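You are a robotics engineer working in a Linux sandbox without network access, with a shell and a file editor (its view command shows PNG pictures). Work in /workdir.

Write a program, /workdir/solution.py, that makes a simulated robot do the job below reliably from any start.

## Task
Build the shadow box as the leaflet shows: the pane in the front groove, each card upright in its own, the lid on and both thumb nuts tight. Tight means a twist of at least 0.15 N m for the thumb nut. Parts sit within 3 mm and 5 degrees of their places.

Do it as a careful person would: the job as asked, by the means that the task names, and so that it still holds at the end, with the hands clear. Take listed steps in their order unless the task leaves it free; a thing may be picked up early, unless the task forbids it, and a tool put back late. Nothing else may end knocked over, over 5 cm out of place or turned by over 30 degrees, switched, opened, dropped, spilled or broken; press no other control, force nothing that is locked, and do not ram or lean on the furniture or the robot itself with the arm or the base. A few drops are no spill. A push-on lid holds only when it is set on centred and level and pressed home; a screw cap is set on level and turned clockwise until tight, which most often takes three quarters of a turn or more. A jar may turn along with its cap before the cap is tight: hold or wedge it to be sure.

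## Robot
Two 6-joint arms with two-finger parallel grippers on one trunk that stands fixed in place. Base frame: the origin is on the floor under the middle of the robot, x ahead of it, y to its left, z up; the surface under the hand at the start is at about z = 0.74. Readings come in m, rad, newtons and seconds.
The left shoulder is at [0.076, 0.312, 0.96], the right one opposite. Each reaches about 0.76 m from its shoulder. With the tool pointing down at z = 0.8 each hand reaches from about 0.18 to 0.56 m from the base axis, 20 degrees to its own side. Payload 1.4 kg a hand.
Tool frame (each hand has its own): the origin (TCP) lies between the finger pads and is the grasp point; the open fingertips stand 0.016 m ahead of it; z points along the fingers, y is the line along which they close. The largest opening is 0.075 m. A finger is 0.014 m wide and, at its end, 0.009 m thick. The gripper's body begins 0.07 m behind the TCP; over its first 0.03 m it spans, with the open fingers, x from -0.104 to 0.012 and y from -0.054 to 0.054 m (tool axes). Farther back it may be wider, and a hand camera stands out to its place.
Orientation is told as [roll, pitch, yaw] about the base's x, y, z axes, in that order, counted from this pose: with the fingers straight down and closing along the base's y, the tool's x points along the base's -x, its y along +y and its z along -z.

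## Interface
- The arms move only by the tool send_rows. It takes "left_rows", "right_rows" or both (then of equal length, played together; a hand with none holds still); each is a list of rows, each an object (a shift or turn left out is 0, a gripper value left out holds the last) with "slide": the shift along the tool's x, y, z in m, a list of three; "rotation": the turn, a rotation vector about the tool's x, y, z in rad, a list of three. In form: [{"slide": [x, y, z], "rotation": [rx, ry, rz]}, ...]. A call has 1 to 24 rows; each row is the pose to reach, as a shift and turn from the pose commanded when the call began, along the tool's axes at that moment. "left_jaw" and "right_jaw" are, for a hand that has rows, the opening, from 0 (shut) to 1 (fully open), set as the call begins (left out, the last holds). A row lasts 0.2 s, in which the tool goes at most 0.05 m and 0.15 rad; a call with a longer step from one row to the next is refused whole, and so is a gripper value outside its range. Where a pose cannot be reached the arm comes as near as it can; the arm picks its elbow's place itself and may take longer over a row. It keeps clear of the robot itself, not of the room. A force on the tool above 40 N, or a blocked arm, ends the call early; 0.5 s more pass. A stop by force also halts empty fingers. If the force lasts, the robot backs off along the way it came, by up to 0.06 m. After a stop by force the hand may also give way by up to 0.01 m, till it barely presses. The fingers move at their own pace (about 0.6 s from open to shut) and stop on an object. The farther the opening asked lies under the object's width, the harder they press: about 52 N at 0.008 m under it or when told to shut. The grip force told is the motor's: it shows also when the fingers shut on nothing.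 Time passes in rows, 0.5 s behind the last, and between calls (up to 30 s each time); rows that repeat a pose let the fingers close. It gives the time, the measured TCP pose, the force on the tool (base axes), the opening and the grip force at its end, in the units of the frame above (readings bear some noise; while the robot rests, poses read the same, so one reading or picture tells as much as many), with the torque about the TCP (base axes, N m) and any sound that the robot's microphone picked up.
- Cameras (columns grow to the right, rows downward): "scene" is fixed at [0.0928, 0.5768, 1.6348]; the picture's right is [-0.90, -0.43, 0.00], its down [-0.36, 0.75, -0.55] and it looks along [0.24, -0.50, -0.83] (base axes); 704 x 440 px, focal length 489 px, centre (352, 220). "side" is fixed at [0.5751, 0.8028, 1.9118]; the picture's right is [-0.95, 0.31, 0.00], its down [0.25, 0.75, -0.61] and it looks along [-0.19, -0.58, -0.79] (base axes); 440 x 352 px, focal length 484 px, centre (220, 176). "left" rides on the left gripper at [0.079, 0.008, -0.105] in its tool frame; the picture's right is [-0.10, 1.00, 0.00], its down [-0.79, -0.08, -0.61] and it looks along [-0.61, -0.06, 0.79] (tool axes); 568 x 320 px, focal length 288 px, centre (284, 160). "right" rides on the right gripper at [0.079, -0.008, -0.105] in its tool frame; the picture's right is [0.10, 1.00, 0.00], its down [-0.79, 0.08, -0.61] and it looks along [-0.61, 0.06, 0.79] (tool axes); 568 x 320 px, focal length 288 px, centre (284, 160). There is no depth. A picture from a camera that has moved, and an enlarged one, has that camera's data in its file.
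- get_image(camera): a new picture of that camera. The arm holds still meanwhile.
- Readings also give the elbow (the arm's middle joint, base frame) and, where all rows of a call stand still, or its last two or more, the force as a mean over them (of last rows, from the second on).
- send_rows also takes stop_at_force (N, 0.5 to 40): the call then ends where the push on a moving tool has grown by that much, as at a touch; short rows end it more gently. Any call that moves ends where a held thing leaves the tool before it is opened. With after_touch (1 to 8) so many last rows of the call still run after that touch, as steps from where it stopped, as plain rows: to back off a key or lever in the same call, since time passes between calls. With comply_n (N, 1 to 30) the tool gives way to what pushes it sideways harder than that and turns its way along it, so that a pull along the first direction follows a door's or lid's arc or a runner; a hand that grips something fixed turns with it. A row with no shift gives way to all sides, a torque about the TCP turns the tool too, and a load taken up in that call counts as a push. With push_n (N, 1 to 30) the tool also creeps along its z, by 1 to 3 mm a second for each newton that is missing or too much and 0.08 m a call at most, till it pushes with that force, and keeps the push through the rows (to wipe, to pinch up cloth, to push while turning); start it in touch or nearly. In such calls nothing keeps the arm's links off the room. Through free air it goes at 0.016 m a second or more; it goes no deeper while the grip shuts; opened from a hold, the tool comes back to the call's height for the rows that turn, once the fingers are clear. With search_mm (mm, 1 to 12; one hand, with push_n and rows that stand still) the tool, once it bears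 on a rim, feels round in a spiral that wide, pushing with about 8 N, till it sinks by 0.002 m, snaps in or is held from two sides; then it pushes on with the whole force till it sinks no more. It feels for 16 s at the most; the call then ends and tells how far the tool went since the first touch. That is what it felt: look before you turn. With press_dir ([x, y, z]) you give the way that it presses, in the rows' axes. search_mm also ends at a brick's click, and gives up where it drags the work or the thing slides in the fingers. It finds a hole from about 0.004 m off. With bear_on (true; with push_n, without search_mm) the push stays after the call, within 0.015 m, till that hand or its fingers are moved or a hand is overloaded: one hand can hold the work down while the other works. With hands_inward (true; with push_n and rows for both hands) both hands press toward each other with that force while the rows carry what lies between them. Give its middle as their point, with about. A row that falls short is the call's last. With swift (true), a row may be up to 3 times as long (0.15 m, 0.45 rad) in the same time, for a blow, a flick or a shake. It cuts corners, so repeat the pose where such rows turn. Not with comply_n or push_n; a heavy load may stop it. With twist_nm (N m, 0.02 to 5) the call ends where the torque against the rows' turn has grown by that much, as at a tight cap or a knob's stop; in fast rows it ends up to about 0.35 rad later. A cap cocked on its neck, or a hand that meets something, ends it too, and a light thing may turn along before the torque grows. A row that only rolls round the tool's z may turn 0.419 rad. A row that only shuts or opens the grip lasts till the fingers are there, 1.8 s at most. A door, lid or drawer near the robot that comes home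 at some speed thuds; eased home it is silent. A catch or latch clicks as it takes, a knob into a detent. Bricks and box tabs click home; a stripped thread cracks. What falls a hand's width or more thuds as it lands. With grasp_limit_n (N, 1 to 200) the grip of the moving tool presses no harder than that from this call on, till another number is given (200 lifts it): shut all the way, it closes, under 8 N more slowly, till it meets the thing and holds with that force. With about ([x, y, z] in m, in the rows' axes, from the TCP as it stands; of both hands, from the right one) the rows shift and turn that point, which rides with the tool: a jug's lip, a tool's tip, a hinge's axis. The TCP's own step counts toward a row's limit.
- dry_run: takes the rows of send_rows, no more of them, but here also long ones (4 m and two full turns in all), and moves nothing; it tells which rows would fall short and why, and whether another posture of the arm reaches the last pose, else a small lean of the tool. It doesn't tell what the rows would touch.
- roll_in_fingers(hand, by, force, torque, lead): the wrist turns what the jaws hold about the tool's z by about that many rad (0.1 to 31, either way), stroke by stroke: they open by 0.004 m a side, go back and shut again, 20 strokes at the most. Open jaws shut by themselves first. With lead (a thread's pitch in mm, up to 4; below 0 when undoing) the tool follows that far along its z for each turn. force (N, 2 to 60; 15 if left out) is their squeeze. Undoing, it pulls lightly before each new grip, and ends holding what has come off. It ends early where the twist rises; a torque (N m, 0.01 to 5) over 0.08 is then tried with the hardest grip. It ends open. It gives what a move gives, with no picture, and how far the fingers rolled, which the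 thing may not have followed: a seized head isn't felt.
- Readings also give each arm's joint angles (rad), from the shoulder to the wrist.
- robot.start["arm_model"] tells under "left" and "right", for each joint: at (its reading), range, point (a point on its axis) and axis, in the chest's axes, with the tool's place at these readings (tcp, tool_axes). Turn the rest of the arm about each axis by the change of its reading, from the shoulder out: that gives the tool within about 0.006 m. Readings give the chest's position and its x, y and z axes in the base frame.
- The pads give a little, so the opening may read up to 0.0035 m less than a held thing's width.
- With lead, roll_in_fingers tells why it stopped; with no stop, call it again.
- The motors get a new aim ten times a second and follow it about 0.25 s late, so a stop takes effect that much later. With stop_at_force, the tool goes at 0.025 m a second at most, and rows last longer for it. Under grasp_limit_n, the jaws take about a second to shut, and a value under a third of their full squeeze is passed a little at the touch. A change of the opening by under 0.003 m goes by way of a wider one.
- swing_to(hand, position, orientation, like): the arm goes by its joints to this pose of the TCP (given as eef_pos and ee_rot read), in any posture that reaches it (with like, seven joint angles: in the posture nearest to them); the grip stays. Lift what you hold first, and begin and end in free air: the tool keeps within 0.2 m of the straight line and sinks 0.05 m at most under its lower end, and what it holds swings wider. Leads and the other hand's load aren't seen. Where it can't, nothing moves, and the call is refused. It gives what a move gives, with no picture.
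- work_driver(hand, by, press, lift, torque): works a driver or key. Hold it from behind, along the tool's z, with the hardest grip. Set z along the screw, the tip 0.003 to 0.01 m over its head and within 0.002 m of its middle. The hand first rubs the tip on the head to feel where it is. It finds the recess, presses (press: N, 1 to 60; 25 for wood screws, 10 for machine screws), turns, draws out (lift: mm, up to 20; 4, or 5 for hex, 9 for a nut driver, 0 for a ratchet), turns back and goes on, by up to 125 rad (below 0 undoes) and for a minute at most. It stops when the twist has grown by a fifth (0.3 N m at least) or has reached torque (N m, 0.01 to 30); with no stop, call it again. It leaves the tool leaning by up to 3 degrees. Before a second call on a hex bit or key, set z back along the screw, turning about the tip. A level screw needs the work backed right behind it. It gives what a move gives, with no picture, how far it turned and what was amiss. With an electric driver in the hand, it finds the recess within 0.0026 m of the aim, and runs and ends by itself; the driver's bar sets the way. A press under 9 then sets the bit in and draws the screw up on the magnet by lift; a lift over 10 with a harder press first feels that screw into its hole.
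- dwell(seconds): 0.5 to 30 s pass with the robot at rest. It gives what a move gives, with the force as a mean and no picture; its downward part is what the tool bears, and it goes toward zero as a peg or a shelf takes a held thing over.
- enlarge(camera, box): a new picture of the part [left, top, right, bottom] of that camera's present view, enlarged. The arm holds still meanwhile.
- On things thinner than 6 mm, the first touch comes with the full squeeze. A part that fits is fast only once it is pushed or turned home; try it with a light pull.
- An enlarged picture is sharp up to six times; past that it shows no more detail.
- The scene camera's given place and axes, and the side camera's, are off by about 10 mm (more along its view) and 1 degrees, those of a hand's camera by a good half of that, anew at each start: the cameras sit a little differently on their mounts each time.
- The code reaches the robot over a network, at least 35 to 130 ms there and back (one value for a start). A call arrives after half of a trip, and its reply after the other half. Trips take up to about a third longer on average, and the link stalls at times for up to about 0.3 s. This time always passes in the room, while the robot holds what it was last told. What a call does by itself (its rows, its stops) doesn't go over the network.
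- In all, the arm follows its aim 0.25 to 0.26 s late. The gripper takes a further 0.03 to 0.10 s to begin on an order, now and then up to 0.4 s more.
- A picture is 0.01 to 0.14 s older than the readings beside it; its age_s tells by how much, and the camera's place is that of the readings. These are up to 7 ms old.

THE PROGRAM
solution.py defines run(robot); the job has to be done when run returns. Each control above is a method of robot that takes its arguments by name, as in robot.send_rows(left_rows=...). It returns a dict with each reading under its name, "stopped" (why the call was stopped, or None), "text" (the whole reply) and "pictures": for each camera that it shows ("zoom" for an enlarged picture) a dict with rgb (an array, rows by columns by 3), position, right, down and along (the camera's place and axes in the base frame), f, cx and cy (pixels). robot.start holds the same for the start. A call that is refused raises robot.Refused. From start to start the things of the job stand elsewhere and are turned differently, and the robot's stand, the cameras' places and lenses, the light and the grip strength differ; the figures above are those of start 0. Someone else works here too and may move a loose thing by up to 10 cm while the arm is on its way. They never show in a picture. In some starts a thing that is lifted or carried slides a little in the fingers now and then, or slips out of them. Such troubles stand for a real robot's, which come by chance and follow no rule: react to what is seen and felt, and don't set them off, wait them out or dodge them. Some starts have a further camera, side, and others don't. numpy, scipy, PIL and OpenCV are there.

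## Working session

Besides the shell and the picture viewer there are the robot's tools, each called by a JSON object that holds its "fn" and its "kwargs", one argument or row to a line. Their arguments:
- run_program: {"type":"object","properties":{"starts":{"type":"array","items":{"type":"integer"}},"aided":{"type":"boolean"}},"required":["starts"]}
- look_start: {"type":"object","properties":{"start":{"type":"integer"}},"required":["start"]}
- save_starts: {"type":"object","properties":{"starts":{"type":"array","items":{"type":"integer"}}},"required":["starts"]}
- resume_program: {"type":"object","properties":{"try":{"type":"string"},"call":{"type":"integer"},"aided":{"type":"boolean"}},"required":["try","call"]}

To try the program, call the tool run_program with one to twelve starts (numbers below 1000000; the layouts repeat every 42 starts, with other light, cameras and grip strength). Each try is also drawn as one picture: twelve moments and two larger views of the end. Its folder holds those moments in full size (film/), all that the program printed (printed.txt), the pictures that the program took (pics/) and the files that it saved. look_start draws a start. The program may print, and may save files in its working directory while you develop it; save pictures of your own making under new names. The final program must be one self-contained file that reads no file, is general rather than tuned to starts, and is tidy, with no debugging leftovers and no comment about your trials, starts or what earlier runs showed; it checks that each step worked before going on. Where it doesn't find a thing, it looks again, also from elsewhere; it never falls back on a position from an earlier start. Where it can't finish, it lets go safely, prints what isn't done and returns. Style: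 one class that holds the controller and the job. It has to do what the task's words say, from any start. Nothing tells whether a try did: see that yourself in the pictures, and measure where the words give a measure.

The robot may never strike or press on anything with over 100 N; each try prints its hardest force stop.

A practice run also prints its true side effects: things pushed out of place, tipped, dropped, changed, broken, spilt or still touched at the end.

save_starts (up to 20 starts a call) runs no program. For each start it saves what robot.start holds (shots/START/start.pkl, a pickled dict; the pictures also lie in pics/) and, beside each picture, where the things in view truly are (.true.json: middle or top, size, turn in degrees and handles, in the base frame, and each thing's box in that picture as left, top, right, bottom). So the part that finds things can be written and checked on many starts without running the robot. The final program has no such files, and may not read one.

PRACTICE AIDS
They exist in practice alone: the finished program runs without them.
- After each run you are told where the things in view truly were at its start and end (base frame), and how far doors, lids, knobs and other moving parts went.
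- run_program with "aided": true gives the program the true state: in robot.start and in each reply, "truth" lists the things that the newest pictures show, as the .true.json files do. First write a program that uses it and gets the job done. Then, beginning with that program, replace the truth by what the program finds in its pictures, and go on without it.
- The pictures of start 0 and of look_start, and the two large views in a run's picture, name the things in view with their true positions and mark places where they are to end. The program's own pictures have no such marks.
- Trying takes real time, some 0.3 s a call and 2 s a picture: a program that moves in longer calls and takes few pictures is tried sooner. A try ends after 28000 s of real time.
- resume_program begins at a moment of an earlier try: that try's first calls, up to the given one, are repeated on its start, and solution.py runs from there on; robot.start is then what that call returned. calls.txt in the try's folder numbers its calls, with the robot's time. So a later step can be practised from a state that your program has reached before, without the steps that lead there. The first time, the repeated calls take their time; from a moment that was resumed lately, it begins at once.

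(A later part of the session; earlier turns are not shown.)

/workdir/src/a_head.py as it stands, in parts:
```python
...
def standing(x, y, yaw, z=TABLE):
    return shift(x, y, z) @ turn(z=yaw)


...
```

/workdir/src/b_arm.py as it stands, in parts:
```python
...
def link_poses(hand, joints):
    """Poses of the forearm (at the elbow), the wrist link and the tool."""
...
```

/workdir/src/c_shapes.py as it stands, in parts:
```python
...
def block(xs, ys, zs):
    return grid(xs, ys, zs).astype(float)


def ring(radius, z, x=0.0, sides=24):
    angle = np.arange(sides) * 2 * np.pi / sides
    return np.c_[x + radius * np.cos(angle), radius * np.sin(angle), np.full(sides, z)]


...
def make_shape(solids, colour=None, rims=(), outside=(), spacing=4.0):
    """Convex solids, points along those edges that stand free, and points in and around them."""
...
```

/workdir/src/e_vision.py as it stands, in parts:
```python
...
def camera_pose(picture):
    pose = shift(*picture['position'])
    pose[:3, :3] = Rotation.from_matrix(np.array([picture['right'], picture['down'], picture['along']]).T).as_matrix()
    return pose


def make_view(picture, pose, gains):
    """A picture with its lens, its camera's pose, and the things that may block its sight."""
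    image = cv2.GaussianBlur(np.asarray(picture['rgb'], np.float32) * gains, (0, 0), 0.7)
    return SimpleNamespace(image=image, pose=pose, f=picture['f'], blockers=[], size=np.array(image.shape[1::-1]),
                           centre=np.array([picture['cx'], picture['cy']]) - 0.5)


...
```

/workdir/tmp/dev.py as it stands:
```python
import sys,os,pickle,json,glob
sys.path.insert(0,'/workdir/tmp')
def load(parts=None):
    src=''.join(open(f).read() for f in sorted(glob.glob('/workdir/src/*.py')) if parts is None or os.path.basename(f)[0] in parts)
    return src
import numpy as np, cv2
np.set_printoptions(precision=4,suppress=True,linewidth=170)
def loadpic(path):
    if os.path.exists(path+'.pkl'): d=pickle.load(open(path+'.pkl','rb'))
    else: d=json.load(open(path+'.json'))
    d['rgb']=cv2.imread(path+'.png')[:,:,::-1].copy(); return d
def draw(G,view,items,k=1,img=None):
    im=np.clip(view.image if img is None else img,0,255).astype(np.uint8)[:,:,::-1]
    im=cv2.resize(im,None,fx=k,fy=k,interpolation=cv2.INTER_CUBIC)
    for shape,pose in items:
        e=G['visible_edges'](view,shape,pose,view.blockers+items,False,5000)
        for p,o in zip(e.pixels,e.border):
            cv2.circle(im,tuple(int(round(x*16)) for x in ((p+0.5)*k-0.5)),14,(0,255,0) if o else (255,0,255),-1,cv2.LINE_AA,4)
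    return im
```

```bash
cd /workdir && cat tmp/rect.py; cat > tmp/t9.py <<'E'
from dev import *
exec(load('abcde'))
G=globals(); ims=[]
beam=make_shape([block((-100,130),(-400,400),(830,893))],WOOD,spacing=15)
pole=make_shape([np.vstack([ring(35,893),ring(35,1500)])],WOOD,spacing=15)
board=make_shape([np.vstack([block((-210,210),(-96,-92),(0,)),block((-210,210),(0,4),(265,))])],WOOD,spacing=10)
wr=make_shape([block((-45,95),(-40,40),(-45,110))],WOOD,spacing=8)
fo=make_shape([block((-90,25),(-40,40),(-40,250))],WOOD,spacing=8)
cam=make_shape([block((0,115),(-25,25),(-140,-90))],WOOD,spacing=8)
for s,c in ((0,'scene'),(0,'side'),(5,'scene'),(15,'scene')):
    d=pickle.load(open(f'shots/{s}/start.pkl','rb')); p=d['pictures'][c]; v=make_view(p,camera_pose(p),1.0); v.image=255*(v.image/255)**0.7
    it=[(beam,np.eye(4)),(pole,np.eye(4))]
    for t in json.load(open(f'shots/{s}/pics/000_{c}.true.json'))['things']:
        if 'shadow' in t['name']: it.append((board,standing(*t['centre'][:2],t['yaw']*DEG))); print(t)
    for h in SIDE:
        e,w,t=link_poses(h,np.delete(d[h+'_joint angles'],2)); it+=[(wr,w),(fo,e),(cam,t),(PALM,t)]
    for a,b in it: a.opaque=False
    ims.append(cv2.resize(draw(G,v,it,1.5),(1000,660)))
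cv2.imwrite('tmp/a.png',np.vstack([np.hstack(ims[:2]),np.hstack(ims[2:])]))
E
python tmp/t9.py
```

```text
import json,cv2,numpy as np
d='runs/003_start3/pics/'
c0=json.load(open(d+'000_scene.json'))
# leaflet corners in scene picture (start 3)
src=np.float32([[64,133],[229,5],[305,116],[181,266]])
W,H=1680,1200
Hm=cv2.getPerspectiveTransform(src,np.float32([[0,0],[W,0],[W,H],[0,H]]))
out=np.zeros((H,W,3),np.uint8)
for i in range(1,9):
    c=json.load(open(d+f'00{i}_zoom.json')); im=cv2.imread(d+f'00{i}_zoom.png')
    k=c0['f']/c['f']
    A=np.array([[k,0,c0['cx']-k*c['cx']],[0,k,c0['cy']-k*c['cy']],[0,0,1]])
    w=cv2.warpPerspective(im,Hm@A,(W,H),flags=cv2.INTER_CUBIC); m=cv2.warpPerspective(np.full(im.shape[:2],255,np.uint8),Hm@A,(W,H))
    m=cv2.erode(m,np.ones((7,7)))>250
    out[m]=w[m]
cv2.imwrite('tmp/leaf.png',out)
```

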